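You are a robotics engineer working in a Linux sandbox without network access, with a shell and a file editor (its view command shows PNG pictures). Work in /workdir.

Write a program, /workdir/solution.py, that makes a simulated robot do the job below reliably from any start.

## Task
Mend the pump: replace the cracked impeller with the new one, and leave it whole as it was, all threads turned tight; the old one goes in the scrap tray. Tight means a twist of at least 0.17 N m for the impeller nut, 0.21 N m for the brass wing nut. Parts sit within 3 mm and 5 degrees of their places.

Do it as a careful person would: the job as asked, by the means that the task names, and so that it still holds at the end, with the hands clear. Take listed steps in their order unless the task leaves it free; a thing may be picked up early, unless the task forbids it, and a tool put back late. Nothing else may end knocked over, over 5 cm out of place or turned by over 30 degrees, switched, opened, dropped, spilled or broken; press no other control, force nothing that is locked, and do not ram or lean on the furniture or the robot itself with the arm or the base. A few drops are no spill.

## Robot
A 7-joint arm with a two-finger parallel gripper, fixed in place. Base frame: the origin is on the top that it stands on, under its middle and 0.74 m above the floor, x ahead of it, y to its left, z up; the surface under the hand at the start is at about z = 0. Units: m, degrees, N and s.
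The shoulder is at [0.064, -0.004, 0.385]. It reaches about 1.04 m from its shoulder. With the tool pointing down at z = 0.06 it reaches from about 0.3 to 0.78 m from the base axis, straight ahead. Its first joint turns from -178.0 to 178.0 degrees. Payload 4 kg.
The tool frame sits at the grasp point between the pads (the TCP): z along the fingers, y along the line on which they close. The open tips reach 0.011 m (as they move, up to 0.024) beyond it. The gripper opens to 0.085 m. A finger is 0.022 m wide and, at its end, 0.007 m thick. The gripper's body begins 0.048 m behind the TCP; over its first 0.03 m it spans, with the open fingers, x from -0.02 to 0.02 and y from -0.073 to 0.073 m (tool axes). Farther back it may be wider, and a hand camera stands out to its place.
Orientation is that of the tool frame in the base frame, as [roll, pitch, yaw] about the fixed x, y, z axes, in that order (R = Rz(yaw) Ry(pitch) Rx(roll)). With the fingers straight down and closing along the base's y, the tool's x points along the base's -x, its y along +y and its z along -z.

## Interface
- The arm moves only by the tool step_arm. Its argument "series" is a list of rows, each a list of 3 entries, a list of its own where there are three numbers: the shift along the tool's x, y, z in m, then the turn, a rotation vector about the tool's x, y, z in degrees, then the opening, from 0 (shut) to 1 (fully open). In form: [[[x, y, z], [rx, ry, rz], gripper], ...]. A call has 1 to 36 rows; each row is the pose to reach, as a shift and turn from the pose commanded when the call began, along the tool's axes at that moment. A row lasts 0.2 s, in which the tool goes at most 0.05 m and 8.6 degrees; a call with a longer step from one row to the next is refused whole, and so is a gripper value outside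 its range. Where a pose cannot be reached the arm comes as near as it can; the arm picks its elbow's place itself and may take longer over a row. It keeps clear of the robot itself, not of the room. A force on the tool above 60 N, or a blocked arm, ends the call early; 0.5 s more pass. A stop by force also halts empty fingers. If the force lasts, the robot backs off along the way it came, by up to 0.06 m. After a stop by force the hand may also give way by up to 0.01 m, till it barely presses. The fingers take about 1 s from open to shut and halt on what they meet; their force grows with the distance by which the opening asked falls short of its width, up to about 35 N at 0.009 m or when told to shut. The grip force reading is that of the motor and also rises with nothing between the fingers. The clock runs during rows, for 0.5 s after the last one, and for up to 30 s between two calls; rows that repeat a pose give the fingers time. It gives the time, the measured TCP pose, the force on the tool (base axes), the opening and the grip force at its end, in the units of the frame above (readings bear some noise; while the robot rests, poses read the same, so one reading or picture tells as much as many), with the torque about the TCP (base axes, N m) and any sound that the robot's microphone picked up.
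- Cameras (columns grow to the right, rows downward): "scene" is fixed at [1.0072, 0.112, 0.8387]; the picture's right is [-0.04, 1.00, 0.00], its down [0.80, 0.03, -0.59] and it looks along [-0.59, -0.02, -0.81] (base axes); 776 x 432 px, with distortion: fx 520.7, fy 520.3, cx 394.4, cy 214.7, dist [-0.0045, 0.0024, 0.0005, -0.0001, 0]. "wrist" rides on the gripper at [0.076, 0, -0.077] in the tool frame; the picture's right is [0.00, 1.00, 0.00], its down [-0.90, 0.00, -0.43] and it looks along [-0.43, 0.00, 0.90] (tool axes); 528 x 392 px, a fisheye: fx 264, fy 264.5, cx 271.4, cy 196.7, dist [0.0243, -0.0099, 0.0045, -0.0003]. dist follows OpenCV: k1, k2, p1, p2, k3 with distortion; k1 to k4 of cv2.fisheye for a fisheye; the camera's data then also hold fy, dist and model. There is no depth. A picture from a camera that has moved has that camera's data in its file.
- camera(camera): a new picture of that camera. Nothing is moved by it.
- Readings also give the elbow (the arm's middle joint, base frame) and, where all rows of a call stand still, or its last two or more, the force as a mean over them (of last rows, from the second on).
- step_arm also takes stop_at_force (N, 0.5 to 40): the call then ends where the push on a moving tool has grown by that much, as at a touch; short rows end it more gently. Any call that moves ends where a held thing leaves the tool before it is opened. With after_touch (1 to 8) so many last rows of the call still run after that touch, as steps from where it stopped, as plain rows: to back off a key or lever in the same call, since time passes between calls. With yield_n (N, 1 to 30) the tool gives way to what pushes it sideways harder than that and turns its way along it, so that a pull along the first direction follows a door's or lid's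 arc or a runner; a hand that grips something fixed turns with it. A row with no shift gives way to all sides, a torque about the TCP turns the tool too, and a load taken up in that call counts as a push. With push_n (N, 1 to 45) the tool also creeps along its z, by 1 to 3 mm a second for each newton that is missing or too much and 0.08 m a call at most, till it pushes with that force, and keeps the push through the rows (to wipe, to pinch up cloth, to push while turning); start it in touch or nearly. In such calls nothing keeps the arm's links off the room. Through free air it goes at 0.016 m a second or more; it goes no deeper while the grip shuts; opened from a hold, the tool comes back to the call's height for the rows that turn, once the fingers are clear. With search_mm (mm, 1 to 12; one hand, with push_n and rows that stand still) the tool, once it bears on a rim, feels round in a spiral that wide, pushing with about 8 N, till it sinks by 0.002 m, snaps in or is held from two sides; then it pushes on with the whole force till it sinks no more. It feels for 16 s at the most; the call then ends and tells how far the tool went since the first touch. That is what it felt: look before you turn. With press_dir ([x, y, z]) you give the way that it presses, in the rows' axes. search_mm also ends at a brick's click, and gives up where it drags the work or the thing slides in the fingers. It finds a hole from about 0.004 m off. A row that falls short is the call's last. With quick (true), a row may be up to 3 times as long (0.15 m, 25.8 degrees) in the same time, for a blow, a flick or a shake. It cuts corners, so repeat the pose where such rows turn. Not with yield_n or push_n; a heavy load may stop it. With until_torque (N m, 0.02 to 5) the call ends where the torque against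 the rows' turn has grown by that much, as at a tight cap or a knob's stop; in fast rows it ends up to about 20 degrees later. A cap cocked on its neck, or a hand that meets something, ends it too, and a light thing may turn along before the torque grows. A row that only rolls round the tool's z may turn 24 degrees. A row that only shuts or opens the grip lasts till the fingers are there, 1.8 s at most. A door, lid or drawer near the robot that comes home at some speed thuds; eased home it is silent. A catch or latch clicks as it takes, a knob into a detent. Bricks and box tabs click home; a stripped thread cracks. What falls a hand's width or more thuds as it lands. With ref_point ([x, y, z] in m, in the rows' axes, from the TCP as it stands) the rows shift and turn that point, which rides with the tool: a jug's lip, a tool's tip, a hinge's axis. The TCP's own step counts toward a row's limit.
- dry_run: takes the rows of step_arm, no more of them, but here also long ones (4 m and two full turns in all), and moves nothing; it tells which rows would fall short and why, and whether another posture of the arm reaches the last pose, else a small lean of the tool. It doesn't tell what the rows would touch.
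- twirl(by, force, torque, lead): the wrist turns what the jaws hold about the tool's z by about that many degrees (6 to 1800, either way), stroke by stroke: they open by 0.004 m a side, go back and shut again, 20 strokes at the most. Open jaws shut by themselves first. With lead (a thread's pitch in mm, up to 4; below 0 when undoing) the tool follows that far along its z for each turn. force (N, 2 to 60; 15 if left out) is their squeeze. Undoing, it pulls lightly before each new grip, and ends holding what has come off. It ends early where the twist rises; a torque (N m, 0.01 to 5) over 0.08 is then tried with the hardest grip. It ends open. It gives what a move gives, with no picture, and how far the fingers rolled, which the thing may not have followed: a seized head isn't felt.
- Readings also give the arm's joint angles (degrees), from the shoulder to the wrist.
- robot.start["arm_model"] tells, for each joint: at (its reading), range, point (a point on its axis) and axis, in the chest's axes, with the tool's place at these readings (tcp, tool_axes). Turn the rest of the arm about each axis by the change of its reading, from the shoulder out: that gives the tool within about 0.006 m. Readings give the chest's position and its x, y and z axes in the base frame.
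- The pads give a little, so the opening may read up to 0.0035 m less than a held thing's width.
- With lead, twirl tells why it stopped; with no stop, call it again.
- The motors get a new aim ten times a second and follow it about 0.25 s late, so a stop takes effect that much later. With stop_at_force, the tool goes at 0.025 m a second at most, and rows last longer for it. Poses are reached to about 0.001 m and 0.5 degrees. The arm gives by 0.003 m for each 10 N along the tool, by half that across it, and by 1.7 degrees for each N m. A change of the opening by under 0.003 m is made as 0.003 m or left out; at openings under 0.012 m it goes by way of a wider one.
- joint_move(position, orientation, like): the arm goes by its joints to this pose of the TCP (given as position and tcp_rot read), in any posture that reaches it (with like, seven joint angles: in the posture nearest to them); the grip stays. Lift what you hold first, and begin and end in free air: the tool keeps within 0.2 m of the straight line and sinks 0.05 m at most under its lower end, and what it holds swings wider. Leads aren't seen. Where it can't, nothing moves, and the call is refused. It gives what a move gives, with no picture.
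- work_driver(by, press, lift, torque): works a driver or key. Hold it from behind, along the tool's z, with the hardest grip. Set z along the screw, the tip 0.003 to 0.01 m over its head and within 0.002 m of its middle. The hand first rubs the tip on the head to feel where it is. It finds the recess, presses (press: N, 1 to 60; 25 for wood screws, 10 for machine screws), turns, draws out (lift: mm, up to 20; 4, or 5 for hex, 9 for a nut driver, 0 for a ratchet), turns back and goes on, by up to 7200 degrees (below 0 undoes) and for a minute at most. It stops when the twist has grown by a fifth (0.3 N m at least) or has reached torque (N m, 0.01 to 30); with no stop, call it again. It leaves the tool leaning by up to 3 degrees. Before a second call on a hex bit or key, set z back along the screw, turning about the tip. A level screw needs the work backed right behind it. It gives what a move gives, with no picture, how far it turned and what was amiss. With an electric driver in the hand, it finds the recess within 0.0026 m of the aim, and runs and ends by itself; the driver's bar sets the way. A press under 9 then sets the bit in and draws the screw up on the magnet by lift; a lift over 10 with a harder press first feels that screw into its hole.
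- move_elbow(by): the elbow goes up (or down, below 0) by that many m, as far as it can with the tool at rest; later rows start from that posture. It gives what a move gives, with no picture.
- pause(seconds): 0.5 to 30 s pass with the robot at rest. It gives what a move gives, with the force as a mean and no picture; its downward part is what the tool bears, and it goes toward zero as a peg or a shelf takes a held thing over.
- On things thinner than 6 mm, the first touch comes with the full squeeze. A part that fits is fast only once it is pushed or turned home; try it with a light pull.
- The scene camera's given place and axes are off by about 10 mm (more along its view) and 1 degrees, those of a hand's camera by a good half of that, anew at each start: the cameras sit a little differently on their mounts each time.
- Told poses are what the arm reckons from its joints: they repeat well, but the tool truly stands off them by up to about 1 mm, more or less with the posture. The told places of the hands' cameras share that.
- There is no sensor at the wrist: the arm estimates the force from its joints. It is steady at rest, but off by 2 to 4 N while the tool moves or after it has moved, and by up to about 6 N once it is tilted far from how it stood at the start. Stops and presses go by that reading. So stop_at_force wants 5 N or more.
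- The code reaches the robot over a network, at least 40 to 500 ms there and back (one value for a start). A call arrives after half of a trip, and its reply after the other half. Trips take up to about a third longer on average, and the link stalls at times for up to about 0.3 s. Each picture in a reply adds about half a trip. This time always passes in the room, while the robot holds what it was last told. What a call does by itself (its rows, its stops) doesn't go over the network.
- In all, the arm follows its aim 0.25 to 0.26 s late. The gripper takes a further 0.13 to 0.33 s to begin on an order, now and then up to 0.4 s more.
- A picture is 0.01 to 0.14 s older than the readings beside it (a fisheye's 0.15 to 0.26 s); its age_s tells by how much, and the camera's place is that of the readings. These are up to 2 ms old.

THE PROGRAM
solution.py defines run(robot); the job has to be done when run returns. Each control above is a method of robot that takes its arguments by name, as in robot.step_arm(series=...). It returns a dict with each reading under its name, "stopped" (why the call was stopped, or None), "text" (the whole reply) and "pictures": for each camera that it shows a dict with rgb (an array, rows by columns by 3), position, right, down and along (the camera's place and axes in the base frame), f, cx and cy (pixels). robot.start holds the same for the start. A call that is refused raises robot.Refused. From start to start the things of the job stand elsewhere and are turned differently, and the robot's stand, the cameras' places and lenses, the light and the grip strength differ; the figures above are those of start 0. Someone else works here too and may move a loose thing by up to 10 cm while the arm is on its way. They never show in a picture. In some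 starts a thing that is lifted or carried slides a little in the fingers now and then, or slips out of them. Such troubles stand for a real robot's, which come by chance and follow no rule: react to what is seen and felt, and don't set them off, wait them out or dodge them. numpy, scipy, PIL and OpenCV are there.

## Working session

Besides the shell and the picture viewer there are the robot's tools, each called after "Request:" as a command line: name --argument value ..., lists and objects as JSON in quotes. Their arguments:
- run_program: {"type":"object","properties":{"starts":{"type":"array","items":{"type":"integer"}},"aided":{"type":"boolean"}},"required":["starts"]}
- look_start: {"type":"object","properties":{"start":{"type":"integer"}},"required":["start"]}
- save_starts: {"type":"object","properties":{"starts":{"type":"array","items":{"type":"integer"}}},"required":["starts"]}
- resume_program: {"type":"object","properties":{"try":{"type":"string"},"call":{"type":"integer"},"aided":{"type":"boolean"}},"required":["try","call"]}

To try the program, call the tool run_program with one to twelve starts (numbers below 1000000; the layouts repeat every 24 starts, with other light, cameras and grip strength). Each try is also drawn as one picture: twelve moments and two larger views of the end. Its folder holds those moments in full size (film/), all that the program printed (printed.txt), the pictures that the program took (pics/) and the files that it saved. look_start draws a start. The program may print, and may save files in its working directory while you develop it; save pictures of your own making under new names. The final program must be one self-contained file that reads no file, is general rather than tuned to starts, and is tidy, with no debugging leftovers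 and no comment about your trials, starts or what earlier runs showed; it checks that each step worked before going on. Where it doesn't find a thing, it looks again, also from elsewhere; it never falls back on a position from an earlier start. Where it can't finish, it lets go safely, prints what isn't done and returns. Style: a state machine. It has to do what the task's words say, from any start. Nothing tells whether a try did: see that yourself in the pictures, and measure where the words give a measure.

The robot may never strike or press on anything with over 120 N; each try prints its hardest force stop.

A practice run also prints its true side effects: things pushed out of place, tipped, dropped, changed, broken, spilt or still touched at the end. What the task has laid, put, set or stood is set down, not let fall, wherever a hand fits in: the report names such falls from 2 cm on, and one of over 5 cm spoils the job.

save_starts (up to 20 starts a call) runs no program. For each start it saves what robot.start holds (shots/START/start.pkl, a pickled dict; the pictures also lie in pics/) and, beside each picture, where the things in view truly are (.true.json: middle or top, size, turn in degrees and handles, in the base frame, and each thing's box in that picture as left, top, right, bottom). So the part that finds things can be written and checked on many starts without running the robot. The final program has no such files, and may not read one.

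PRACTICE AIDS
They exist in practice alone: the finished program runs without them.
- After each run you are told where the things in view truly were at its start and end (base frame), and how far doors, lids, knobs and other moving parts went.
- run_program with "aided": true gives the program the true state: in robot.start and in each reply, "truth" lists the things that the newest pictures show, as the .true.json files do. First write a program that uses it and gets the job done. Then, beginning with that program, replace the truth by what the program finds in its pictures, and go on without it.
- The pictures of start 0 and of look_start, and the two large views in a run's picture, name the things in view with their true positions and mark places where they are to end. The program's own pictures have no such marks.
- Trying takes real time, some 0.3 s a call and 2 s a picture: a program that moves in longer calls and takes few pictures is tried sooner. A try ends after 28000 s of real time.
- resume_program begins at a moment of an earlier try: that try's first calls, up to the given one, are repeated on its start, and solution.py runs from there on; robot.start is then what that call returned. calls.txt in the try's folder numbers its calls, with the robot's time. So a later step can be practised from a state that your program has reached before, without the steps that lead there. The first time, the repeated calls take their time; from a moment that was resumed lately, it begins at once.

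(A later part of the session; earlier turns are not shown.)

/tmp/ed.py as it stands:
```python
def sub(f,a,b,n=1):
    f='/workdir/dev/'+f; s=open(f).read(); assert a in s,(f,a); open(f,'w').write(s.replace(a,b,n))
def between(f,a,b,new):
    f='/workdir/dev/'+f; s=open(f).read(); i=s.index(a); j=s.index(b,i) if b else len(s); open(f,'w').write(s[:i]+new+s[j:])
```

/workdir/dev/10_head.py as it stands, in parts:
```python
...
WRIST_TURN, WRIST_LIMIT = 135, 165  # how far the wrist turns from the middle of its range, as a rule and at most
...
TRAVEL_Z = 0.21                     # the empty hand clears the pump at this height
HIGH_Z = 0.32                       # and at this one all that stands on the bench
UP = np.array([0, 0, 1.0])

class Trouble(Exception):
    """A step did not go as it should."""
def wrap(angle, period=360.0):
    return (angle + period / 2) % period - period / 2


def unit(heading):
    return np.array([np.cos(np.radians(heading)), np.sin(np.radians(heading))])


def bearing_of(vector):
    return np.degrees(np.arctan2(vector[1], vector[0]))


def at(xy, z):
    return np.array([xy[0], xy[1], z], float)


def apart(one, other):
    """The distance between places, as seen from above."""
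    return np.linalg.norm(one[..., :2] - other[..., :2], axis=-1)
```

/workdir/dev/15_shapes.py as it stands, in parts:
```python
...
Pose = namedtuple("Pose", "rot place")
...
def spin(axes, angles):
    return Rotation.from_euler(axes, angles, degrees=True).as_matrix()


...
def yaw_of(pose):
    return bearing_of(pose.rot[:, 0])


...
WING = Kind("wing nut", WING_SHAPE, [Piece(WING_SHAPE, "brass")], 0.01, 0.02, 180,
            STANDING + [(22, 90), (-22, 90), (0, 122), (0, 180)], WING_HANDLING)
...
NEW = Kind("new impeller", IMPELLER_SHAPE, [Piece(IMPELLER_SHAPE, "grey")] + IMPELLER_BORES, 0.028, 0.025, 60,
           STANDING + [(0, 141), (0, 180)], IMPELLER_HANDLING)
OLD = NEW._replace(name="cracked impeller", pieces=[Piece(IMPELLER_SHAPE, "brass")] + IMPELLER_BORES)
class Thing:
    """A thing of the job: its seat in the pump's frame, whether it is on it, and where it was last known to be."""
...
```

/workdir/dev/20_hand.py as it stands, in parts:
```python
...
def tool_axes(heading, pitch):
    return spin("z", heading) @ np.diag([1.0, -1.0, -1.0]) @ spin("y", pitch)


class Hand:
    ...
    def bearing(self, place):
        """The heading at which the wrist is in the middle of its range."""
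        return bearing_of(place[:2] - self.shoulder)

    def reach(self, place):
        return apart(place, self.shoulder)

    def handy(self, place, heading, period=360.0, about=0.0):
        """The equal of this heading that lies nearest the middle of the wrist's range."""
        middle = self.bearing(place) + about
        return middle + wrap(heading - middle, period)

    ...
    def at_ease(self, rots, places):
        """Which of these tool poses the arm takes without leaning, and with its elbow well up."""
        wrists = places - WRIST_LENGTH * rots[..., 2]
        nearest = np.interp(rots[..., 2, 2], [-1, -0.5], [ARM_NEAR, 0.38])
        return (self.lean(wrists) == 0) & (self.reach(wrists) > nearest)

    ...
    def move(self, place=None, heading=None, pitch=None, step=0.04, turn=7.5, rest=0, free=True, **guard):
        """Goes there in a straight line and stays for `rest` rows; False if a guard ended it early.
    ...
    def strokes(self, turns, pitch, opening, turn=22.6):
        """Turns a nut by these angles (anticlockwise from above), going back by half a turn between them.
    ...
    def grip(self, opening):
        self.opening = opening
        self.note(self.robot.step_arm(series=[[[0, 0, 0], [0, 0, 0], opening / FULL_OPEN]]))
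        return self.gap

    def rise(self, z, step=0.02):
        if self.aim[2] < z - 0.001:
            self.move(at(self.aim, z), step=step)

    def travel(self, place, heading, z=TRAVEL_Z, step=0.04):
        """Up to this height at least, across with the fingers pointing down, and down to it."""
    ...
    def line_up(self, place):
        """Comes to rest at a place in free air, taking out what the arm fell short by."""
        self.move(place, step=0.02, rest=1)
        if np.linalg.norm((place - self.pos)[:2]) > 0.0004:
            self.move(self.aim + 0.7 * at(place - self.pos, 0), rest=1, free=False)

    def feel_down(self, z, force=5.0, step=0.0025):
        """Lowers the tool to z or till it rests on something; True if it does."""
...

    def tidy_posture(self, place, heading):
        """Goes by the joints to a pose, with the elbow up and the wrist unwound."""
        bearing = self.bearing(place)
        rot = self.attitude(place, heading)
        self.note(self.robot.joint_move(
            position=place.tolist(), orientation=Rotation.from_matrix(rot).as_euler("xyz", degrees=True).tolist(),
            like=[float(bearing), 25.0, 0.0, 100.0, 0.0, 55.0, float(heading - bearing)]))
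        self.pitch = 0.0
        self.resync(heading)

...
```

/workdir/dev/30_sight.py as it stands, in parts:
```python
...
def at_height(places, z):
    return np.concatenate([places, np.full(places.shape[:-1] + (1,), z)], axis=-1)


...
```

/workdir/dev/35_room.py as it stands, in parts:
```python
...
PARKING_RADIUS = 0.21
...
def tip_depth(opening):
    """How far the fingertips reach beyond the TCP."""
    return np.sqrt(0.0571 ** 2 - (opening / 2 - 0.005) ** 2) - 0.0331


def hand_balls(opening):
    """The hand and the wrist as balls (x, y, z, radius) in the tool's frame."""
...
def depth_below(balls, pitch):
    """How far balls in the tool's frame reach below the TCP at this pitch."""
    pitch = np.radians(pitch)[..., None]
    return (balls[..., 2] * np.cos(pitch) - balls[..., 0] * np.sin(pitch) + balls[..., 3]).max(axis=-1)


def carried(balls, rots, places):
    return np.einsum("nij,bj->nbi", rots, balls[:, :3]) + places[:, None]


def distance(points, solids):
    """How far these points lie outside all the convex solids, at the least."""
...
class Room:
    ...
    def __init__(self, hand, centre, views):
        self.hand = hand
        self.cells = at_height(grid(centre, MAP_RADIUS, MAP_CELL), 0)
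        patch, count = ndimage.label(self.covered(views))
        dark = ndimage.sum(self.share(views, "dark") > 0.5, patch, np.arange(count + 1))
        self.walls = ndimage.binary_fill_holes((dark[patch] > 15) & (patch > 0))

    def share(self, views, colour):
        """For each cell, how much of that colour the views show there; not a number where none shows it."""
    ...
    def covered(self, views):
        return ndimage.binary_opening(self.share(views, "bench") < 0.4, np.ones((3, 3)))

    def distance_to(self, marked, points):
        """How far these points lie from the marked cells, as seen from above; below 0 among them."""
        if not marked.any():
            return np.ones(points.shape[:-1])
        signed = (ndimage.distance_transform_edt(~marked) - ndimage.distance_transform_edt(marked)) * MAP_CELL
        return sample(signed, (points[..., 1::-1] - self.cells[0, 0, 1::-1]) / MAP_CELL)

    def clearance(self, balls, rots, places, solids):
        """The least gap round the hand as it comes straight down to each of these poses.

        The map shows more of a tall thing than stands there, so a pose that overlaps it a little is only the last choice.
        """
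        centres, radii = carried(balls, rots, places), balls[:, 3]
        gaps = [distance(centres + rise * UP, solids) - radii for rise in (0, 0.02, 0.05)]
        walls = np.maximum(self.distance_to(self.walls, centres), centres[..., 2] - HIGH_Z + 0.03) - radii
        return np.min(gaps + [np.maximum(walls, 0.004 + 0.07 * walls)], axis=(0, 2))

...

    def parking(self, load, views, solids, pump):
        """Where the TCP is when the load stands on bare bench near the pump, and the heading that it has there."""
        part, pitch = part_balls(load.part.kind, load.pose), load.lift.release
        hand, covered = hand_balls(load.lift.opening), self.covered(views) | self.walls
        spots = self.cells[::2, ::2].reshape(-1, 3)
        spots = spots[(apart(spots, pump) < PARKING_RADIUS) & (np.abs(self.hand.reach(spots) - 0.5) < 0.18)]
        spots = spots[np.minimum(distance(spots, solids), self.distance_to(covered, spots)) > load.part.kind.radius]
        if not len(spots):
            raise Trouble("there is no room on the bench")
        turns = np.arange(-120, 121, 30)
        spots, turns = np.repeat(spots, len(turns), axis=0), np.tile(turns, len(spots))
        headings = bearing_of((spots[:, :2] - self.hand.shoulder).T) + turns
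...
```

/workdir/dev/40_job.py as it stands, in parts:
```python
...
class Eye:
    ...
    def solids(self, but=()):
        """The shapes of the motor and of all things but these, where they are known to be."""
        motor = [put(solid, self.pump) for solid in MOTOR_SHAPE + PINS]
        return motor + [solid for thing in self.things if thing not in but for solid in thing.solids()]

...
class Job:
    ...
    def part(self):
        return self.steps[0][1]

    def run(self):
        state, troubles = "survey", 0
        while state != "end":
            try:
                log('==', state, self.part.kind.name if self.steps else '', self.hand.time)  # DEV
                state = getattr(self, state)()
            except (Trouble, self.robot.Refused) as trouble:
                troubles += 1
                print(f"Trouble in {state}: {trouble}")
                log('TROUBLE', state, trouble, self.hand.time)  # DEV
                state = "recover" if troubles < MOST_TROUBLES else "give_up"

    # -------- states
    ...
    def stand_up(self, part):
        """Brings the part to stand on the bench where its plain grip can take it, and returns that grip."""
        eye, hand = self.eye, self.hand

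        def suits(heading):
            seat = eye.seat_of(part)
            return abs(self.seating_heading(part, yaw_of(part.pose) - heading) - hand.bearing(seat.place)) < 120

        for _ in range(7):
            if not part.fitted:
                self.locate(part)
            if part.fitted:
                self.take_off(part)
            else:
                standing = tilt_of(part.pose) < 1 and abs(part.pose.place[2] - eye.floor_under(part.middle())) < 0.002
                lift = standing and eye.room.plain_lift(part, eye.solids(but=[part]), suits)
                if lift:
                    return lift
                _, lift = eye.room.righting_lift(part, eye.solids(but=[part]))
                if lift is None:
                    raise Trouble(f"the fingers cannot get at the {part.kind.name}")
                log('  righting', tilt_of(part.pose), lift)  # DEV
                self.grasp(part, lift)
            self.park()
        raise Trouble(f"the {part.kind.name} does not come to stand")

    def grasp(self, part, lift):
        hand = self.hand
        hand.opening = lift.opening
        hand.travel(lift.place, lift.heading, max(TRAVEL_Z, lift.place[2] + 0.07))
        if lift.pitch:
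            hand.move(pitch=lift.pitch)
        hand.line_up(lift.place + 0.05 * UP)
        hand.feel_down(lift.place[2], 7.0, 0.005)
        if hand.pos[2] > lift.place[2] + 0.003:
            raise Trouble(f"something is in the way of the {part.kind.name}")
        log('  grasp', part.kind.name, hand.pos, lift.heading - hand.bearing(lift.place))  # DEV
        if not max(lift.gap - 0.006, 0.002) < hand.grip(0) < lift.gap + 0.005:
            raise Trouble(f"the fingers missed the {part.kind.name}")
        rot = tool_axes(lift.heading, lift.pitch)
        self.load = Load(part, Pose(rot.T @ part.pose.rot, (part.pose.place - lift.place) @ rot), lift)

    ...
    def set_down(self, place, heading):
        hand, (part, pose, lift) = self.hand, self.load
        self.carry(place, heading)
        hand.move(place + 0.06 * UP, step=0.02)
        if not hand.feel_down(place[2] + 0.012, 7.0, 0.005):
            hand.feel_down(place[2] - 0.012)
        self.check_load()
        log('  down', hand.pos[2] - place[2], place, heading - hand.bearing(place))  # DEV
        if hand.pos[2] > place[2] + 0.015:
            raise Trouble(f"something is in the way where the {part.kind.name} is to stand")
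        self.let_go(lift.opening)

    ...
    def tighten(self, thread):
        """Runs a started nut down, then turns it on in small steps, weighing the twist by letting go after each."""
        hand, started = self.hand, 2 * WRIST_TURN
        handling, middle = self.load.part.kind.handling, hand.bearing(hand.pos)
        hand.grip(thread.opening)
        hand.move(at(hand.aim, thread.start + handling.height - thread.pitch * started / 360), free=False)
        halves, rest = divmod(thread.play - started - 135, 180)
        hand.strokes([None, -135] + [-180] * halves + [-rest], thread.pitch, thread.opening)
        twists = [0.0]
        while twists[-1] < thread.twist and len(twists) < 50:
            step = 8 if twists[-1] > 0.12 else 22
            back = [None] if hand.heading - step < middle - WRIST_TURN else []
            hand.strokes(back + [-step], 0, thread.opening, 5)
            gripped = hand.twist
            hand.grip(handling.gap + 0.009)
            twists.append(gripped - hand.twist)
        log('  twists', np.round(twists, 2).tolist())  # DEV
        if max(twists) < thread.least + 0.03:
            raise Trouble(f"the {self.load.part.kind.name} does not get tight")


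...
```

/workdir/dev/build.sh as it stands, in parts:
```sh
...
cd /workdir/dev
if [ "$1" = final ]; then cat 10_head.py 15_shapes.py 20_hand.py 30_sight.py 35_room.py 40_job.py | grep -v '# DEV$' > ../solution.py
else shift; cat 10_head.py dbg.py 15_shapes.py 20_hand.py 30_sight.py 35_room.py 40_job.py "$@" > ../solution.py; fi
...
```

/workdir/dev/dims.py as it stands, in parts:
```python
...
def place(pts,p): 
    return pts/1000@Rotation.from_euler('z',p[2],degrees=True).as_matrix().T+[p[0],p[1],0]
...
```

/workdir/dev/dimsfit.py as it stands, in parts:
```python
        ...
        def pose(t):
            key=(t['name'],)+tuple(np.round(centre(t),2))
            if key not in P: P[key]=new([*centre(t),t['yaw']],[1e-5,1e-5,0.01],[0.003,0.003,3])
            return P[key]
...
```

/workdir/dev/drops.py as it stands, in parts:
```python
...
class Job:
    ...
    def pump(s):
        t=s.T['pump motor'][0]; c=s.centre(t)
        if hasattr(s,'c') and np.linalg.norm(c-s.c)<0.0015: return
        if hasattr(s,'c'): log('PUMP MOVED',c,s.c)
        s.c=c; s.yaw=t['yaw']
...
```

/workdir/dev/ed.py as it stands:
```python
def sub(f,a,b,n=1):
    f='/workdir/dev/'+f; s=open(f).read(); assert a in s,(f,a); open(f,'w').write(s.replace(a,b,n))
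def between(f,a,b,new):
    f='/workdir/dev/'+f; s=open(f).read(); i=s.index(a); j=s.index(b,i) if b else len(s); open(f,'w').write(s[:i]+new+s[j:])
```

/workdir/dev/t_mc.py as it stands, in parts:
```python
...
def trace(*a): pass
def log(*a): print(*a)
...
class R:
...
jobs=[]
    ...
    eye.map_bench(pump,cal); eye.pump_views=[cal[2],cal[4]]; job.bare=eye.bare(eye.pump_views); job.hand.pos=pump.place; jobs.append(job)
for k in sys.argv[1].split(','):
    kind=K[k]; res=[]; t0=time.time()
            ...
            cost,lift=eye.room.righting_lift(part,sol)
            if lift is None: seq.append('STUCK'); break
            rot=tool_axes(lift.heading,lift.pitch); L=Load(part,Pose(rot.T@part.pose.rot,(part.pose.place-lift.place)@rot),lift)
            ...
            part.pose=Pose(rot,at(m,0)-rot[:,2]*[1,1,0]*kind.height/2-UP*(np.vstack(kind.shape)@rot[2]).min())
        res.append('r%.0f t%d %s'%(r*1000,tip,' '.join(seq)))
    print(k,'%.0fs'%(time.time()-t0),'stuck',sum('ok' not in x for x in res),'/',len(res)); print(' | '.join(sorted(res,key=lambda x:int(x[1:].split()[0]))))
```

View /workdir/runs/024_start1/film.png

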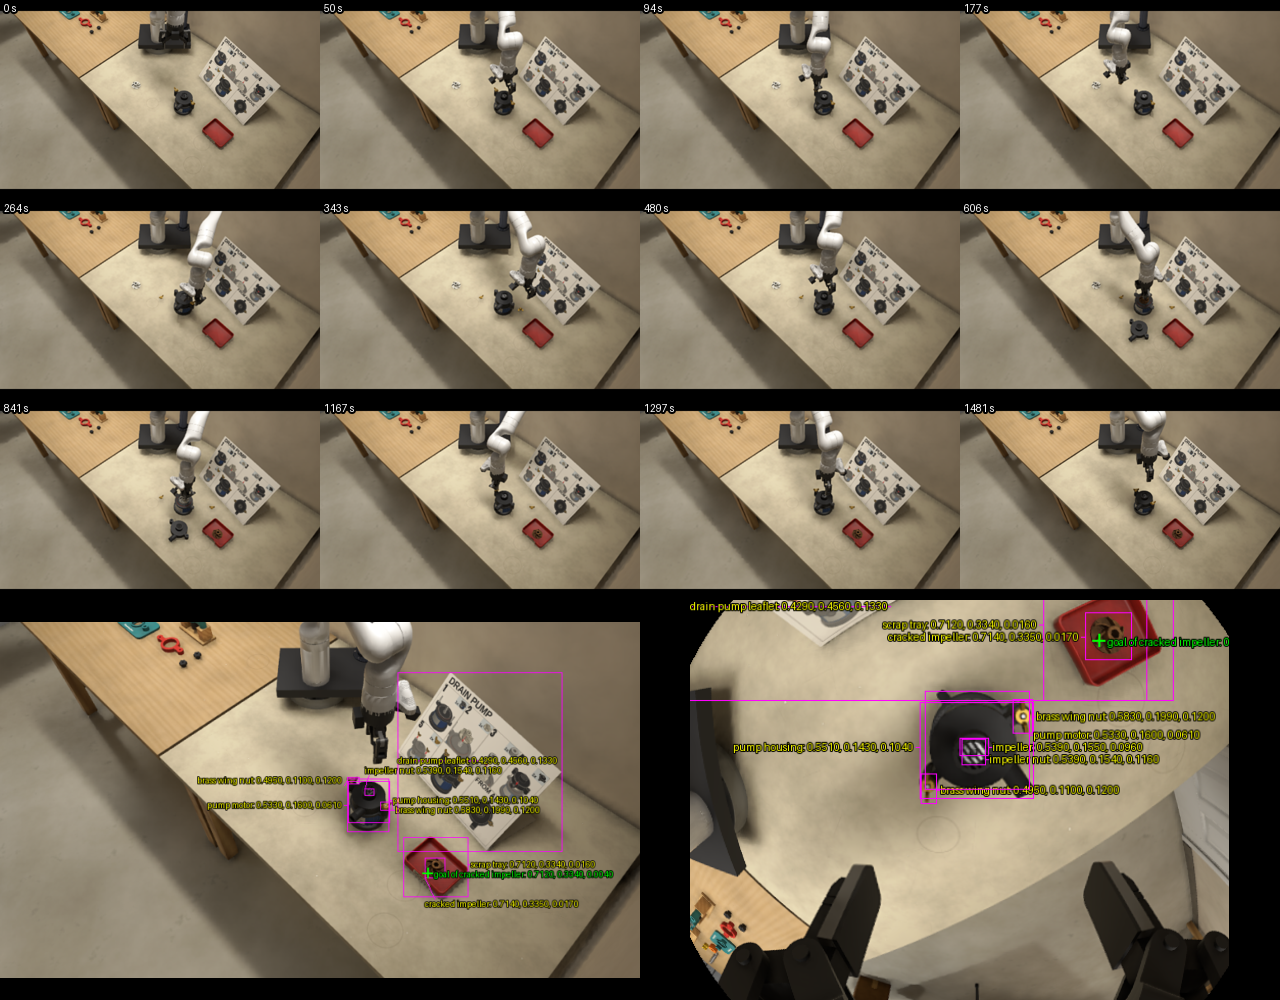

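```bash
cd /workdir
python3 - <<'EOF'
import re,ast
def rows(f):
    for l in open(f):
        m=re.match(r'([\d.]+) (\[.*?\]) (\[.*?\]) (\[.*?\]) (\[.*?\]) ([-\d.e]+) ([-\d.e]+) (\[.*?\])(.*)',l)
        yield [ast.literal_eval(x) for x in m.groups()[:8]]+[m.group(9)]
for f,a,b in (('runs/024_start1/trace.txt',1420,1470),('runs/024_start8/trace.txt',815,840),('runs/024_start1/trace.txt',885,906)):
    print(f)
    for t,p,r,F,T,g,gf,q,s in rows(f):
        if a<t<b: print(t,p,round(r[2],1),F,T,g,gf,s)
EOF
grep twists runs/024_start5/log.txt; grep rests runs/024_start5/log.txt
```

```text
runs/024_start1/trace.txt
1421.2 [0.582, 0.1987, 0.1457] 88.3 [1.2, -0.1, 1.6] [0.12, 0.38, 0.03] 0.0036 38.8  
1429.2 [0.5822, 0.1994, 0.1448] 96.0 [2.9, 0.3, -2.1] [0.13, 0.59, 0.09] 0.0036 39.5  
1431.3 [0.5824, 0.1994, 0.1447] 73.9 [1.0, -0.9, -1.2] [0.23, 0.42, 0.02] 0.0036 38.7  
1433.1 [0.5824, 0.1994, 0.1447] 73.9 [0.9, -1.0, -1.3] [0.22, 0.39, 0.02] 0.0127 0.1  
1435.8 [0.5825, 0.1993, 0.1446] 52.1 [1.0, -1.0, -2.9] [0.25, 0.29, 0.05] 0.0036 38.6  
1437.5 [0.5825, 0.1993, 0.1445] 52.1 [1.0, -0.8, -2.9] [0.23, 0.31, 0.09] 0.0127 0.1  
1440.2 [0.5826, 0.1992, 0.1444] 29.7 [1.2, -1.5, -2.8] [0.37, 0.32, 0.02] 0.0036 39.0  
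1441.5 [0.5826, 0.1992, 0.1444] 29.8 [1.0, -1.4, -3.1] [0.39, 0.33, 0.03] 0.0127 0.0  
1445.0 [0.5827, 0.1988, 0.1442] 7.8 [1.3, -1.8, -1.8] [0.24, 0.2, -0.04] 0.0036 39.0  
1447.0 [0.5822, 0.1989, 0.1445] 7.8 [1.5, -0.9, -0.5] [0.13, 0.3, 0.17] 0.0127 0.0  
1449.9 [0.5822, 0.1989, 0.1442] -13.9 [1.9, -0.4, -0.4] [-0.04, 0.38, 0.15] 0.0036 39.3  
1451.2 [0.5822, 0.1989, 0.1442] -13.9 [1.7, -0.1, -0.6] [-0.07, 0.36, 0.11] 0.0127 0.0  
1454.0 [0.5821, 0.199, 0.1442] -36.0 [1.4, 0.4, -0.5] [0.1, 0.28, 0.19] 0.0036 39.0  
1455.2 [0.5822, 0.1989, 0.1442] -36.0 [1.1, 0.5, -0.3] [0.07, 0.31, 0.1] 0.0127 0.0  
1458.0 [0.5822, 0.199, 0.1442] -57.5 [2.4, -1.2, -1.6] [-0.27, 0.11, 0.41] 0.004 38.6  
1459.3 [0.5822, 0.199, 0.1441] -58.1 [1.7, -1.1, -1.7] [-0.08, 0.31, 0.12] 0.0127 0.0  
1461.9 [0.5822, 0.199, 0.1441] -65.3 [2.6, 0.1, -0.7] [0.15, 0.58, 0.32] 0.004 39.2  
1464.0 [0.5821, 0.1991, 0.1448] -65.8 [1.6, 1.2, -0.5] [-0.04, 0.54, 0.01] 0.0127 0.1  
1466.1 [0.5822, 0.1991, 0.1449] -73.0 [1.3, -1.7, -1.3] [0.53, 0.54, 0.73] 0.004 39.0  
1467.4 [0.5822, 0.1991, 0.1449] -74.0 [1.4, -1.7, -2.2] [0.46, 0.33, 0.02] 0.0127 0.1  
1468.9 [0.5822, 0.1991, 0.1449] -74.0 [1.5, -1.7, -2.1] [0.46, 0.33, 0.01] 0.042 0.0  
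runs/024_start8/trace.txt
824.0 [0.4891, -0.2728, 0.1335] 57.8 [0.2, 0.6, -0.6] [-0.09, -0.23, 0.01] 0.0346 0.1  
826.2 [0.4879, -0.2726, 0.1323] 12.8 [-2.3, -1.8, -1.0] [0.03, -0.27, 0.04] 0.0237 35.2  
828.3 [0.488, -0.2722, 0.1323] -9.0 [-3.8, 1.7, -0.6] [-0.15, -0.4, 0.14] 0.0237 34.9  
829.5 [0.489, -0.2727, 0.1336] -9.5 [-1.2, -0.5, -0.3] [0.08, -0.41, -0.09] 0.0323 0.1  
832.3 [0.4888, -0.2719, 0.1327] -16.9 [-0.4, -1.1, -3.0] [0.2, -0.57, -0.01] 0.024 34.6  
834.3 [0.4887, -0.2722, 0.1336] -17.5 [-0.8, -1.2, -1.1] [0.24, -0.36, -0.02] 0.0323 0.0  
836.7 [0.489, -0.272, 0.1332] -38.4 [0.0, 2.2, -0.2] [0.07, -0.32, 0.41] 0.0237 34.9  
837.9 [0.4883, -0.2729, 0.1333] -39.5 [0.1, -0.8, -0.9] [0.12, -0.11, -0.04] 0.0333 0.1  
839.1 [0.4883, -0.2728, 0.1332] -39.5 [0.0, -0.8, -0.8] [0.13, -0.12, -0.04] 0.0499 0.0  
runs/024_start1/trace.txt
894.6 [0.5392, 0.1554, 0.1339] 108.3 [1.2, -1.8, -1.4] [0.18, 0.41, 0.07] 0.0344 0.1  
896.9 [0.5391, 0.1554, 0.1337] 63.5 [0.8, 1.8, 0.0] [-0.3, 0.2, 0.37] 0.0236 42.5  
899.0 [0.5391, 0.1551, 0.1336] 41.1 [2.2, 1.4, -2.2] [-0.07, 0.49, 0.27] 0.0232 42.6  
900.3 [0.5391, 0.155, 0.1336] 41.0 [2.2, 1.5, -2.0] [-0.11, 0.54, 0.07] 0.0325 0.1  
902.5 [0.5401, 0.1554, 0.1335] 33.5 [3.8, -2.1, -0.8] [0.43, 0.22, 0.41] 0.0236 42.6  
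903.8 [0.539, 0.1552, 0.1337] 32.9 [2.6, -0.8, -1.0] [0.15, 0.55, -0.11] 0.0325 0.0  
905.3 [0.539, 0.1552, 0.1337] 32.9 [2.6, -0.8, -1.0] [0.16, 0.54, -0.08] 0.0503 0.0  
  twists [0.0, 0.01, 0.25]
  twists [0.0, 0.02, 0.01, -0.01, 0.01, 0.02, 0.1, 0.23, 0.4]
  twists [0.0, 0.0, -0.02, 0.02, -0.02, 0.03, 0.08, 0.19, 0.38]
  rests -0.0 0 0
  rests 0.0007 0 0
  rests -0.0001 0 0
  rests 0.0001 0 0
  rests 0.0004 0 0
```

```bash
cd /workdir; cat > /tmp/e.py <<'EOF'
exec(open('/workdir/dev/ed.py').read())
# --- twist by two readings
sub('20_hand.py','''    def tidy_posture(''','''    def weigh_twist(self, opening):
        """Lets go of a nut: the twist that was on it, by the fall of the torque or the arm's spring, whichever is less."""
        twist, rot = self.twist, self.rot
        self.grip(opening)
        sprung = Rotation.from_matrix(rot @ self.rot.T).as_rotvec(degrees=True)[2]
        log('    twist', twist - self.twist, sprung / GIVE_PER_NM, self.pos[2])  # DEV
        return min(twist - self.twist, sprung / GIVE_PER_NM)

    def tidy_posture(''')
sub('10_head.py','UP = np.array','GIVE_PER_NM = 1.7                   # degrees by which the arm gives to a twist\nUP = np.array')
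between('40_job.py','''        hand.move(at(hand.aim, thread.start + handling.height''','''        log('  twists''','''        hand.move(at(hand.aim, thread.start + handling.height + 0.0015 - thread.pitch * started / 360), free=False)
        halves, rest = divmod(thread.play - started - 135, 180)
        hand.strokes([None, -135] + [-180] * halves + [-rest], thread.pitch, thread.opening)
        twists = [0.0]
        while twists[-1] < thread.twist and len(twists) < 50:
            step = 10 if max(twists) > 0.12 else 22
            back = [None] if hand.heading - step < middle - WRIST_TURN else []
            hand.strokes(back + [-step], 0, thread.opening, 5)
            twists.append(hand.weigh_twist(handling.gap + 0.009))
''')
# --- shove
sub('35_room.py','''    def parking(''','''    def shove(self, part, solids):
        """How the shut fingers best push a part out into the open: from where, to where, at what heading and pitch."""
        hand, corners, middle = hand_balls(0), np.vstack(part.solids()), part.middle()
        way, turn, pitch, length = np.array(list(itertools.product(
            range(0, 360, 15), range(0, 360, 90), (-30, 0, 30, 45, 60), (0.03, 0.09)))).T
        ways, headings = at_height(unit(way).T, 0), self.hand.handy(middle, way + turn)
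        rots = tool_axes(headings, pitch)
        toes = rots[..., 2] * tip_depth(0) - rots[..., 0] * 0.011 * np.sign(pitch)[:, None]
        behind = ((middle - corners) @ ways.T).max(axis=0) + 0.02
        starts = middle - toes - ways * behind[:, None]
        starts[:, 2] = corners[:, 2].min() + 0.003 + depth_below(hand, pitch)
        ends, goals = starts + ways * (length + 0.012)[:, None], middle + ways * length[:, None]
        trail = np.linspace(middle, goals, 7)
        space = np.minimum(distance(trail, solids), self.distance_to(self.walls, trail))
        keep = (space.min(axis=0) > np.minimum(space[0], part.kind.radius) - 0.001) & (space[-1] > space[0] + 0.01)
        keep &= self.hand.at_ease(rots, starts) & self.hand.at_ease(rots, ends)
        keep &= np.abs(headings - self.hand.bearing(middle)) <= WRIST_LIMIT
        keep &= apart(goals, self.centre) < max(PARKING_RADIUS, apart(middle, self.centre))
        room = np.zeros(len(keep))
        room[keep] = np.min([self.clearance(hand, rots[keep], starts[keep], part.solids())]
                            + [self.clearance(hand, rots[keep], places[keep], solids)
                               for places in np.linspace(starts, ends, 6)], axis=0)
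        k = np.argmax((room > 0.001) + space[-1] + 5 * np.minimum(room, 0.008) - 1e-4 * np.abs(pitch))
        if room[k] <= 0.001:
            raise Trouble(f"the fingers cannot get at the {part.kind.name}")
        return starts[k], ends[k], headings[k], pitch[k]

    def parking(''')
sub('35_room.py','''        self.hand = hand
        self.cells =''','''        self.hand, self.centre = hand, centre
        self.cells =''')
sub('35_room.py','''& (patch > 0))
''','''& (patch > 0))
        self.shunned = np.zeros_like(self.walls)
''')
sub('35_room.py','self.covered(views) | self.walls','self.covered(views) | self.walls | self.shunned')
sub('35_room.py','''    def distance_to(''','''    def shun(self, place):
        self.shunned |= apart(self.cells, place) < 0.04

    def distance_to(''')
sub('40_job.py','''            raise Trouble(f"something is in the way where''','''            self.eye.room.shun(place)
            raise Trouble(f"something is in the way where''')
sub('40_job.py','''                    raise Trouble(f"the fingers cannot get at the {part.kind.name}")
''','''                    self.push_out(part)
                    continue
''')
between('40_job.py','    def grasp(self, part, lift):','''        log('  grasp''','''    def reach_down(self, place, heading, pitch, opening):
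        hand = self.hand
        hand.opening = opening
        hand.travel(place, heading, max(TRAVEL_Z, place[2] + 0.07))
        if pitch:
            hand.move(pitch=pitch)
        hand.line_up(place + 0.05 * UP)
        hand.feel_down(place[2], 7.0, 0.005)
        if hand.pos[2] > place[2] + 0.003:
            raise Trouble("something is in the way of the fingers")

    def push_out(self, part):
        """Slides a part that the fingers cannot get round out into the open."""
        start, end, heading, pitch = self.eye.room.shove(part, self.eye.solids(but=[part]))
        log('  shove', start, end, heading - self.hand.bearing(start), pitch)  # DEV
        self.reach_down(start, heading, pitch, 0.0)
        self.hand.move(end, step=0.005, free=False, stop_at_force=10.0)
        part.pose = part.pose._replace(place=part.pose.place + at(self.hand.pos - start, 0))
        self.hand.move(self.hand.aim + 0.05 * (start - end))
        self.hand.rise(TRAVEL_Z)

    def grasp(self, part, lift):
        hand = self.hand
        self.reach_down(lift.place, lift.heading, lift.pitch, lift.opening)
''')
sub('40_job.py','except (Trouble, self.robot.Refused) as trouble:\n                troubles','except (Trouble, ValueError, self.robot.Refused) as trouble:\n                troubles')
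sub('40_job.py','''                log('TROUBLE', state, trouble, self.hand.time)  # DEV
''','''                log('TROUBLE', state, trouble, self.hand.time)  # DEV
                if not isinstance(trouble, Trouble): log(__import__('traceback').format_exc())  # DEV
''')
# MC
sub('t_mc.py',"if lift is None: seq.append('STUCK'); break","""if lift is None:
                try: s,e,h,p=eye.room.shove(part,sol)
                except Trouble: seq.append('STUCK'); break
                L=np.linalg.norm(e-s); part.pose=part.pose._replace(place=part.pose.place+(e-s)*(L-0.012)/L); seq.append('push%.0f/%.0f'%(L*1000,p)); continue""")
EOF
python3 /tmp/e.py; dev/build.sh dev; (timeout 560 python3 dev/t_mc.py wing 48 > /tmp/w.txt &) ; timeout 560 python3 dev/t_mc.py nut,new,housing 36; sleep 45; cat /tmp/w.txt
```

```text
1454 ../solution.py
Still running in the background as job /tmp/bash_jobs.1000/8068418b4c57 (pid 4415).
```

```bash
sleep 30; cat /tmp/bash_jobs.1000/8068418b4c57/stdout /tmp/bash_jobs.1000/8068418b4c57/stderr; cat /tmp/w.txt; nproc; uptime
```

```text
1454 ../solution.py
2
 05:09:35 up  5:27,  0 users,  load average: 1.36, 2.34, 1.54
```

```bash
cd /workdir; cat /tmp/bash_jobs.1000/8068418b4c57/stdout; export OMP_NUM_THREADS=1 OPENBLAS_NUM_THREADS=1; time timeout 280 python3 -u -m cProfile -s cumtime dev/t_mc.py wing 6 | head -40 | cut -c1-200
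```

```text
1454 ../solution.py
wing 30s stuck 0 / 6
r81 t122 -15>15:92 -45>45:0 ok | r92 t0 -15>-15:0 ok | r103 t122 push102/60 60>-45:17 ok | r103 t122 0>-30:92 60>-30:0 ok | r106 t122 -15>15:92 60>-30:0 ok | r107 t180 -15>60:105 -30>60:0 ok
         7382856 function calls (7365697 primitive calls) in 43.055 seconds

   Ordered by: cumulative time

   ncalls  tottime  percall  cumtime  percall filename:lineno(function)
    401/1    0.023    0.000   43.065   43.065 {built-in method builtins.exec}
        1    0.005    0.005   43.065   43.065 t_mc.py:1(<module>)
     2531   14.504    0.006   27.671    0.011 <string>:44(distance)
       10    0.027    0.003   27.014    2.701 <string>:193(parking)
      780    0.129    0.000   24.720    0.032 <string>:86(clearance)
2238/1197    0.004    0.000   23.447    0.020 {built-in method builtins.max}
      180    0.007    0.000   15.047    0.084 <string>:217(worth)
       83    0.008    0.000   14.246    0.172 <string>:109(righting_lift)
      487    0.048    0.000   14.236    0.029 <string>:120(lifts_at)
        7    0.001    0.000   11.460    1.637 <string>:74(map_bench)
       14    0.001    0.000   10.481    0.749 <string>:261(find)
   312573    9.713    0.000    9.713    0.000 {method 'reduce' of 'numpy.ufunc' objects}
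   134145    0.047    0.000    9.175    0.000 _methods.py:41(_amax)
   102871    0.062    0.000    9.167    0.000 {method 'max' of 'numpy.ndarray' objects}
       28    0.000    0.000    8.374    0.299 <string>:251(best_of)
      140    0.002    0.000    8.373    0.060 <string>:263(<genexpr>)
      189    0.147    0.001    6.066    0.032 <string>:153(fit)
    10064    0.063    0.000    4.652    0.000 <string>:115(matches)
      294    0.045    0.000    4.387    0.015 <string>:138(filling)
    52128    3.371    0.000    4.269    0.000 <string>:75(project)
     7742    0.985    0.000    4.103    0.001 <string>:83(outline)
      161    0.041    0.000    4.028    0.025 <string>:215(resting_poses)
    25177    0.072    0.000    3.497    0.000 <string>:14(sample)
    31326    0.323    0.000    3.476    0.000 _arraysetops_impl.py:145(unique)
    25177    0.140    0.000    3.390    0.000 _interpolation.py:374(map_coordinates)
    25177    2.662    0.000    2.662    0.000 {built-in method scipy.ndimage._nd_image.geometric_transform}
      115    0.009    0.000    2.516    0.022 <string>:96(plain_lift)
    31326    0.518    0.000    1.698    0.000 _arraysetops_impl.py:348(_unique1d)
       57    0.004    0.000    1.675    0.029 __init__.py:1(<module>)
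       42    0.002    0.000    1.285    0.031 <string>:4(view)
       42    0.207    0.005    1.243    0.030 <string>:26(__init__)
     5150    0.344    0.000    1.137    0.000 <string>:103(edges)
     3241    0.078    0.000    0.944    0.000 <string>:160(misses)
real	0m43.289s
user	0m42.832s
sys	0m0.406s
```

```bash
cd /workdir; cat > /tmp/e.py <<'EOF'
exec(open('/workdir/dev/ed.py').read())
between('35_room.py','    nearest = np.ones(points.shape[:-1])\n    for solid','class Room','''    flat, nearest = points.reshape(-1, 3).T.copy(), np.ones(points.size // 3)
    for solid in solids:
        gap = np.maximum(solid.min(axis=0)[:, None] - flat, flat - solid.max(axis=0)[:, None]).max(axis=0)
        near = gap < np.minimum(nearest, 0.08)
        if near.any():
            faces = np.unique(ConvexHull(solid).equations.round(5), axis=0)
            gap[near] = np.maximum(gap[near], (faces[:, :3] @ flat[:, near] + faces[:, 3:]).max(axis=0))
        nearest = np.minimum(nearest, gap)
    return nearest.reshape(points.shape[:-1])


''')
EOF
python3 /tmp/e.py; export OMP_NUM_THREADS=1 OPENBLAS_NUM_THREADS=1; (timeout 400 python3 -u dev/t_mc.py wing 48 > /tmp/w.txt 2>&1 &) ; timeout 400 python3 -u dev/t_mc.py nut,new,housing 30; sleep 20; cat /tmp/w.txt
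```

```text
nut 52s stuck 0 / 30
r71 t90 -15>60:15 ok | r72 t180 45>-45:90 -30>60:0 ok | r73 t90 30>0:90 -15>60:15 ok | r78 t180 -15>60:105 -30>60:0 ok | r80 t90 -15>-15:90 -30>60:0 ok | r81 t180 -45>45:90 -30>60:0 ok | r83 t180 -15>60:105 60>-30:0 ok | r83 t90 -15>-15:90 -30>60:0 ok | r84 t90 -15>0:90 60>-30:0 ok | r85 t90 15>-45:30 ok | r86 t90 -15>0:90 60>-30:0 ok | r89 t180 60>-30:90 -30>60:0 ok | r91 t0 -15>-15:0 ok | r93 t90 15>-45:30 ok | r94 t90 -15>60:15 ok | r95 t0 ok | r97 t90 0>60:30 ok | r98 t0 ok | r99 t180 0>60:120 60>-30:0 ok | r99 t90 60>-30:0 ok | r101 t180 0>60:120 60>-30:0 ok | r106 t180 60>-30:90 -30>60:0 ok | r107 t180 0>60:120 60>-30:0 ok | r107 t180 60>-30:90 -30>60:0 ok | r108 t90 0>0:90 -15>60:15 ok | r109 t90 0>60:30 ok | r110 t180 60>-30:90 -30>60:0 ok | r110 t180 0>60:120 -30>60:0 ok | r110 t90 0>60:30 ok | r114 t0 ok
new 31s stuck 1 / 30
r77 t141 -30>-30:141 -45>60:36 ok | r87 t180 -45>75:60 ok | r88 t0 ok | r90 t141 push102/0 0>0:141 -45>60:36 ok | r93 t141 STUCK | r94 t0 ok | r96 t0 -15>-15:0 ok | r97 t141 -15>-15:141 -45>60:36 ok | r101 t141 -30>-30:141 -45>60:36 ok | r102 t180 0>-30:150 -45>60:36 ok | r103 t0 ok | r103 t0 ok | r105 t180 0>-30:150 -45>60:36 ok | r108 t180 -45>75:60 ok | r112 t141 0>0:141 -45>60:36 ok | r121 t141 -45>60:36 ok | r126 t0 ok | r128 t0 ok | r131 t141 0>0:141 -45>60:36 ok | r133 t0 ok | r134 t180 -15>15:150 -45>60:36 ok | r138 t141 -30>60:51 ok | r138 t0 ok | r139 t141 -30>60:51 ok | r141 t141 -30>60:51 ok | r142 t141 -30>60:51 ok | r142 t0 ok | r144 t141 0>0:141 -45>60:36 ok | r144 t141 0>0:141 -45>60:36 ok | r144 t141 0>0:141 -45>60:36 ok
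housing 33s stuck 0 / 30
r105 t180 -15>-15:180 -45>90:45 ok | r108 t180 15>15:180 -45>90:45 ok | r110 t0 ok | r114 t180 push102/0 -45>90:45 ok | r119 t180 0>0:180 -45>90:45 ok | r120 t0 ok | r126 t180 0>0:180 -45>90:45 ok | r130 t0 ok | r132 t0 ok | r133 t180 0>0:180 -45>90:45 ok | r138 t180 0>0:180 -45>90:45 ok | r143 t0 ok | r144 t180 0>0:180 -45>90:45 ok | r146 t180 -15>-15:180 -45>90:45 ok | r146 t180 -45>90:45 ok | r146 t180 0>0:180 -45>90:45 ok | r148 t180 0>0:180 -45>90:45 ok | r148 t180 push102/45 0>0:180 -45>90:45 ok | r148 t180 -15>-15:180 -45>90:45 ok | r149 t0 ok | r153 t0 ok | r156 t0 ok | r158 t180 0>0:180 -45>90:45 ok | r162 t0 ok | r164 t180 -45>90:45 ok | r164 t180 0>0:180 -45>90:45 ok | r166 t180 15>15:180 -45>90:45 ok | r173 t0 ok | r181 t180 -45>90:45 ok | r182 t0 ok
wing 112s stuck 16 / 48
r69 t0 push102/60 -15>-15:0 ok | r72 t180 STUCK | r73 t0 STUCK | r73 t90 60>0:90 -30>60:0 ok | r77 t180 STUCK | r77 t122 STUCK | r78 t90 STUCK | r80 t122 STUCK | r81 t122 -15>15:92 -45>45:0 ok | r81 t122 STUCK | r81 t0 -15>-15:0 ok | r82 t90 60>0:90 0>0:90 0>0:90 0>0:90 0>0:90 | r82 t122 push102/45 30>60:92 -30>60:0 ok | r83 t90 60>-30:0 ok | r84 t90 STUCK | r86 t180 -45>45:90 -30>60:0 ok | r88 t180 60>-30:90 60>-30:0 ok | r89 t90 STUCK | r91 t90 -15>0:90 -45>45:0 ok | r91 t90 STUCK | r92 t0 -15>-15:0 ok | r94 t90 -15>60:15 ok | r94 t122 push42/-30 -15>15:92 60>-30:0 ok | r96 t122 -15>-45:92 60>-30:0 ok | r96 t0 -15>-15:0 ok | r96 t90 60>-30:0 ok | r96 t90 -15>0:90 0>0:90 0>0:90 0>0:90 0>0:90 | r98 t180 0>60:120 -30>60:32 ok | r101 t90 -45>0:90 -30>60:0 ok | r102 t0 STUCK | r103 t122 push102/60 60>-45:17 ok | r103 t122 0>-30:92 60>-30:0 ok | r103 t122 60>-45:17 ok | r103 t180 STUCK | r104 t90 -15>0:90 -45>45:0 ok | r105 t90 -45>0:90 -30>60:0 ok | r106 t122 -15>15:92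 60>-30:0 ok | r106 t180 -15>60:105 -30>60:0 ok | r106 t0 -15>-15:0 ok | r107 t180 -15>60:105 -30>60:0 ok | r107 t90 -45>45:0 ok | r107 t90 0>0:90 45>-45:0 ok | r108 t90 -15>60:15 ok | r108 t90 -15>-15:90 60>-30:0 ok | r109 t90 60>0:90 -30>60:0 ok | r109 t90 15>0:90 0>0:90 0>0:90 0>0:90 0>0:90 | r109 t90 60>0:90 0>0:90 0>0:90 0>0:90 0>0:90 | r110 t0 -15>-15:0 ok
```

```bash
cd /workdir; cat > /tmp/e.py <<'EOF'
exec(open('/workdir/dev/ed.py').read())
sub('35_room.py','(-30, 0, 30, 45, 60), (0.03','(-20, 0, 10, 20, 30, 45, 60), (0.03')
sub('t_mc.py',"res.append('r%.0f t%d %s'%(r*1000,tip,' '.join(seq)))","res.append('r%.0f t%d %s'%(r*1000,tip,' '.join(seq))+('' if 'ok' in seq else ' [n%d reach%.2f ang%.0f pang%.0f wall%.2f]'%(n%len(jobs),job.hand.reach(pump.place),wrap(bearing_of(c-pump.place)-job.hand.bearing(pump.place)),wrap(bearing_of(c-pump.place)-yaw_of(pump)),eye.room.distance_to(eye.room.walls,c[None])[0])))")
sub('t_mc.py',"print(' | '.join(sorted(res,","print(' | '.join(sorted([x for x in res if 'ok' not in x or 'push' in x],")
EOF
python3 /tmp/e.py; export OMP_NUM_THREADS=1 OPENBLAS_NUM_THREADS=1; timeout 400 python3 -u dev/t_mc.py wing 48
```

```text
wing 104s stuck 16 / 48
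r69 t0 push102/60 -15>-15:0 ok | r72 t180 STUCK [n0 reach0.56 ang-43 pang-71 wall0.26] | r73 t0 STUCK [n2 reach0.55 ang25 pang-3 wall0.20] | r77 t180 STUCK [n6 reach0.56 ang-8 pang-36 wall0.26] | r77 t122 STUCK [n5 reach0.44 ang8 pang-2 wall0.25] | r78 t90 STUCK [n2 reach0.55 ang-24 pang-52 wall0.26] | r80 t122 STUCK [n4 reach0.50 ang-57 pang-85 wall0.31] | r81 t122 STUCK [n4 reach0.50 ang-155 pang178 wall0.22] | r82 t90 60>0:90 0>0:90 0>0:90 0>0:90 0>0:90 [n3 reach0.45 ang-78 pang-106 wall0.28] | r82 t122 push102/45 30>60:92 -30>60:0 ok | r84 t90 STUCK [n3 reach0.45 ang22 pang-6 wall0.22] | r89 t90 STUCK [n3 reach0.45 ang54 pang26 wall0.17] | r91 t90 STUCK [n6 reach0.56 ang-52 pang-80 wall0.29] | r94 t122 push42/-20 -30>60:32 ok | r96 t90 -15>0:90 0>0:90 0>0:90 0>0:90 0>0:90 [n1 reach0.48 ang-6 pang15 wall0.20] | r102 t0 STUCK [n6 reach0.56 ang-10 pang-37 wall0.28] | r103 t122 push102/60 60>-45:17 ok | r103 t180 STUCK [n0 reach0.56 ang27 pang-0 wall0.18] | r109 t90 15>0:90 0>0:90 0>0:90 0>0:90 0>0:90 [n3 reach0.45 ang144 pang116 wall0.10] | r109 t90 60>0:90 0>0:90 0>0:90 0>0:90 0>0:90 [n4 reach0.50 ang-166 pang167 wall0.20]
```

```bash
cd /workdir; cat > dev/t_shove.py <<'EOF'
exec(open('/workdir/dev/t_mc.py').read().split("for k in sys.argv")[0])
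import inspect
src=open('/workdir/dev/35_room.py').read()
src=src.replace("        room = np.zeros(len(keep))\n","        room = np.zeros(len(keep)); globals().update(DBG=dict(locals()))\n")
exec(src)
for n,r,pang,tip in ((0,.103,0,180),(6,.102,-37,0),(3,.089,26,90),(2,.073,-3,0),(4,.081,178,122)):
    job=jobs[n]; eye=job.eye; pump=eye.pump; eye.room.__class__=Room
    sol=eye.solids(but=[t for t in eye.things if t.kind in (NEW,OLD,WING)])
    part=Thing(WING); rot=spin('z',30)@spin('zx',[22*(tip==90),tip]); c=pump.place+at(r*unit(pang+yaw_of(pump)),0)
    part.pose=Pose(rot,c-rot[:,2]*[1,1,0]*WING.height/2-UP*(np.vstack(WING.shape)@rot[2]).min())
    try: print(eye.room.shove(part,sol))
    except Trouble as e: print(e)
    D=DBG; keep=D['keep']; print(' keep',keep.sum(),'of',len(keep), 'pitches',np.unique(D['pitch'][keep]))
    hand=D['hand']; R=D['rots'][keep]
    a=eye.room.clearance(hand,R,D['starts'][keep],part.solids())
    b=np.array([eye.room.clearance(hand,R,p[keep],sol) for p in np.linspace(D['starts'],D['ends'],6)])
    for k in np.argsort(-np.minimum(a,b.min(0)))[:3]:
        cen=carried(hand,R[k:k+1],D['starts'][keep][k:k+1])[0]; g=distance(cen,sol)-hand[:,3]
        print('  way',wrap(D['way'][keep][k]-pang-yaw_of(pump)).round(),'turn',D['turn'][keep][k],'pitch',D['pitch'][keep][k],'part',a[k].round(4),b[:,k].round(4),hand[g.argmin()].round(3))
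EOF
export OMP_NUM_THREADS=1 OPENBLAS_NUM_THREADS=1; python3 dev/t_shove.py
```

```text
the fingers cannot get at the wing nut
 keep 210 of 1344 pitches [-20.   0.  10.  20.  30.  45.  60.]
  way -44.0 turn 90.0 pitch -20.0 part 0.0058 [-0.0014 -0.0001 -0.0001 -0.0001  0.0067  0.0109] [ 0.     0.    -0.1    0.042]
  way 76.0 turn 180.0 pitch 60.0 part -0.0045 [-0.0045 -0.0044 -0.0044 -0.0045 -0.0046 -0.0048] [ 0.    -0.05  -0.068  0.023]
  way -44.0 turn 270.0 pitch 20.0 part 0.0058 [-0.0059 -0.0059 -0.0059 -0.002   0.0041  0.0051] [ 0.083  0.    -0.09   0.027]
the fingers cannot get at the wing nut
 keep 296 of 1344 pitches [-20.   0.  10.  20.  30.  45.  60.]
  way -83.0 turn 90.0 pitch 0.0 part 0.0032 [-0.0079 -0.0002 -0.0002 -0.0002 -0.002   0.001 ] [-0.052  0.    -0.1    0.02 ]
  way -68.0 turn 90.0 pitch 0.0 part 0.0024 [-0.0123 -0.0002 -0.0002  0.0029  0.0021  0.0054] [ 0.     0.    -0.1    0.042]
  way -68.0 turn 90.0 pitch 0.0 part 0.0024 [-0.0123 -0.0108 -0.0027 -0.0002 -0.0002 -0.0002] [ 0.     0.    -0.1    0.042]
the fingers cannot get at the wing nut
 keep 131 of 1344 pitches [-20.   0.  10.  20.  30.  45.  60.]
  way 80.0 turn 270.0 pitch -20.0 part 0.0087 [-0.0002 -0.0001  0.0081  0.0146  0.0189  0.0217] [-0.052  0.    -0.1    0.02 ]
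  way 80.0 turn 90.0 pitch 30.0 part 0.0082 [-0.0013  0.0005  0.0023  0.0072  0.0139  0.0178] [ 0.    -0.011 -0.006  0.011]
  way 65.0 turn 270.0 pitch -20.0 part 0.0087 [-0.0047 -0.0004  0.0054  0.0074  0.0132  0.0234] [ 0.     0.    -0.1    0.042]
the fingers cannot get at the wing nut
 keep 435 of 1344 pitches [-20.   0.  10.  20.  30.  45.  60.]
  way -72.0 turn 90.0 pitch -20.0 part 0.008 [-0.0074 -0.0086 -0.0119 -0.0115 -0.0113 -0.0119] [ 0.     0.    -0.1    0.042]
  way -57.0 turn 90.0 pitch -20.0 part 0.0085 [-0.0109 -0.0134 -0.014  -0.0131 -0.0128 -0.0131] [-0.008  0.004  0.02   0.004]
  way -57.0 turn 270.0 pitch 20.0 part 0.0085 [-0.0149 -0.0149 -0.0149 -0.0149 -0.0128 -0.0131] [ 0.083  0.    -0.09   0.027]
the fingers cannot get at the wing nut
 keep 563 of 1344 pitches [-20.   0.  10.  20.  30.  45.  60.]
  way -58.0 turn 270.0 pitch 45.0 part 0.011 [-0.0014 -0.0015 -0.0039 -0.0043 -0.0036 -0.0001] [0.011 0.    0.024 0.   ]
  way 107.0 turn 270.0 pitch -20.0 part 0.0094 [ 0.0042 -0.0023 -0.0047 -0.0017  0.0039  0.0064] [ 0.    -0.036 -0.045  0.016]
  way -73.0 turn 90.0 pitch -20.0 part 0.0091 [ 0.001  -0.0047 -0.004   0.0036  0.0051  0.0119] [-0.011  0.007  0.024  0.   ]
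```

```bash
cd /workdir; cat > /tmp/e.py <<'EOF'
exec(open('/workdir/dev/ed.py').read())
sub('35_room.py','def clearance(self, balls, rots, places, solids):','def clearance(self, balls, rots, places, solids, rises=(0, 0.02, 0.05)):')
sub('35_room.py','for rise in (0, 0.02, 0.05)]','for rise in rises]')
between('35_room.py','        way, turn, pitch, length = ','        ways, headings','''        way, turn, pitch, run_up, length = np.array(list(itertools.product(
            range(0, 360, 10), range(0, 360, 30), (-30, -15, 0, 15, 30, 45, 60), (0.02, 0.05), (0.03, 0.08)))).T
''')
sub('35_room.py','.max(axis=0) + 0.02\n','.max(axis=0) + run_up\n')
sub('35_room.py','(length + 0.012)[:, None]','(run_up + length - 0.008)[:, None]')
between('35_room.py','        room = np.zeros(len(keep))','    def parking','''        room = np.where(keep, 0.008, -1)
        for places, things in ((starts, solids + part.solids()), (ends, solids)):
            room[keep] = np.minimum(room[keep], self.clearance(hand, rots[keep], places[keep], things))
            keep = room > -0.001
        for places in np.linspace(starts, ends, 8)[1:-1]:
            room[keep] = np.minimum(room[keep], self.clearance(hand, rots[keep], places[keep], solids, [0]))
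        k = np.argmax((room > -0.001) + space[-1] + 8 * room - 0.2 * run_up - 1e-4 * np.abs(pitch) - 0.01 * (turn % 90 > 0))
        if room[k] <= -0.001:
            raise Trouble(f"the fingers cannot get at the {part.kind.name}")
        return starts[k], ends[k], headings[k], pitch[k]

''')
sub('t_mc.py',"(e-s)*(L-0.012)/L)","(e-s)/L*(0.03 if round(L*1000) in (42,72) else 0.08))")
EOF
python3 /tmp/e.py; export OMP_NUM_THREADS=1 OPENBLAS_NUM_THREADS=1; timeout 500 python3 -u dev/t_mc.py wing 48
```

```text
wing 118s stuck 10 / 48
r69 t0 push92/60 -15>-15:0 ok | r72 t180 STUCK [n0 reach0.56 ang-43 pang-71 wall0.26] | r73 t0 STUCK [n2 reach0.55 ang25 pang-3 wall0.20] | r77 t180 STUCK [n6 reach0.56 ang-8 pang-36 wall0.26] | r77 t122 push92/-30 30>60:92 45>-45:0 ok | r78 t90 STUCK [n2 reach0.55 ang-24 pang-52 wall0.26] | r80 t122 push92/60 0>30:92 -45>45:0 ok | r81 t122 push92/60 -30>60:32 ok | r82 t90 60>0:90 0>0:90 0>0:90 0>0:90 0>0:90 [n3 reach0.45 ang-78 pang-106 wall0.28] | r82 t122 push92/45 30>60:92 -30>60:0 ok | r84 t90 STUCK [n3 reach0.45 ang22 pang-6 wall0.22] | r89 t90 push122/-30 0>60:30 ok | r91 t90 push92/60 0>60:30 ok | r94 t122 push122/-30 -30>60:32 ok | r96 t90 -15>0:90 0>0:90 0>0:90 0>0:90 0>0:90 [n1 reach0.48 ang-6 pang15 wall0.20] | r102 t0 push42/0 STUCK [n6 reach0.56 ang-10 pang-37 wall0.28] | r103 t122 push92/60 0>30:92 60>-30:0 ok | r103 t180 push92/-30 -15>60:105 -30>60:0 ok | r109 t90 15>0:90 0>0:90 0>0:90 0>0:90 0>0:90 [n3 reach0.45 ang144 pang116 wall0.10] | r109 t90 60>0:90 0>0:90 0>0:90 0>0:90 0>0:90 [n4 reach0.50 ang-166 pang167 wall0.20]
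```

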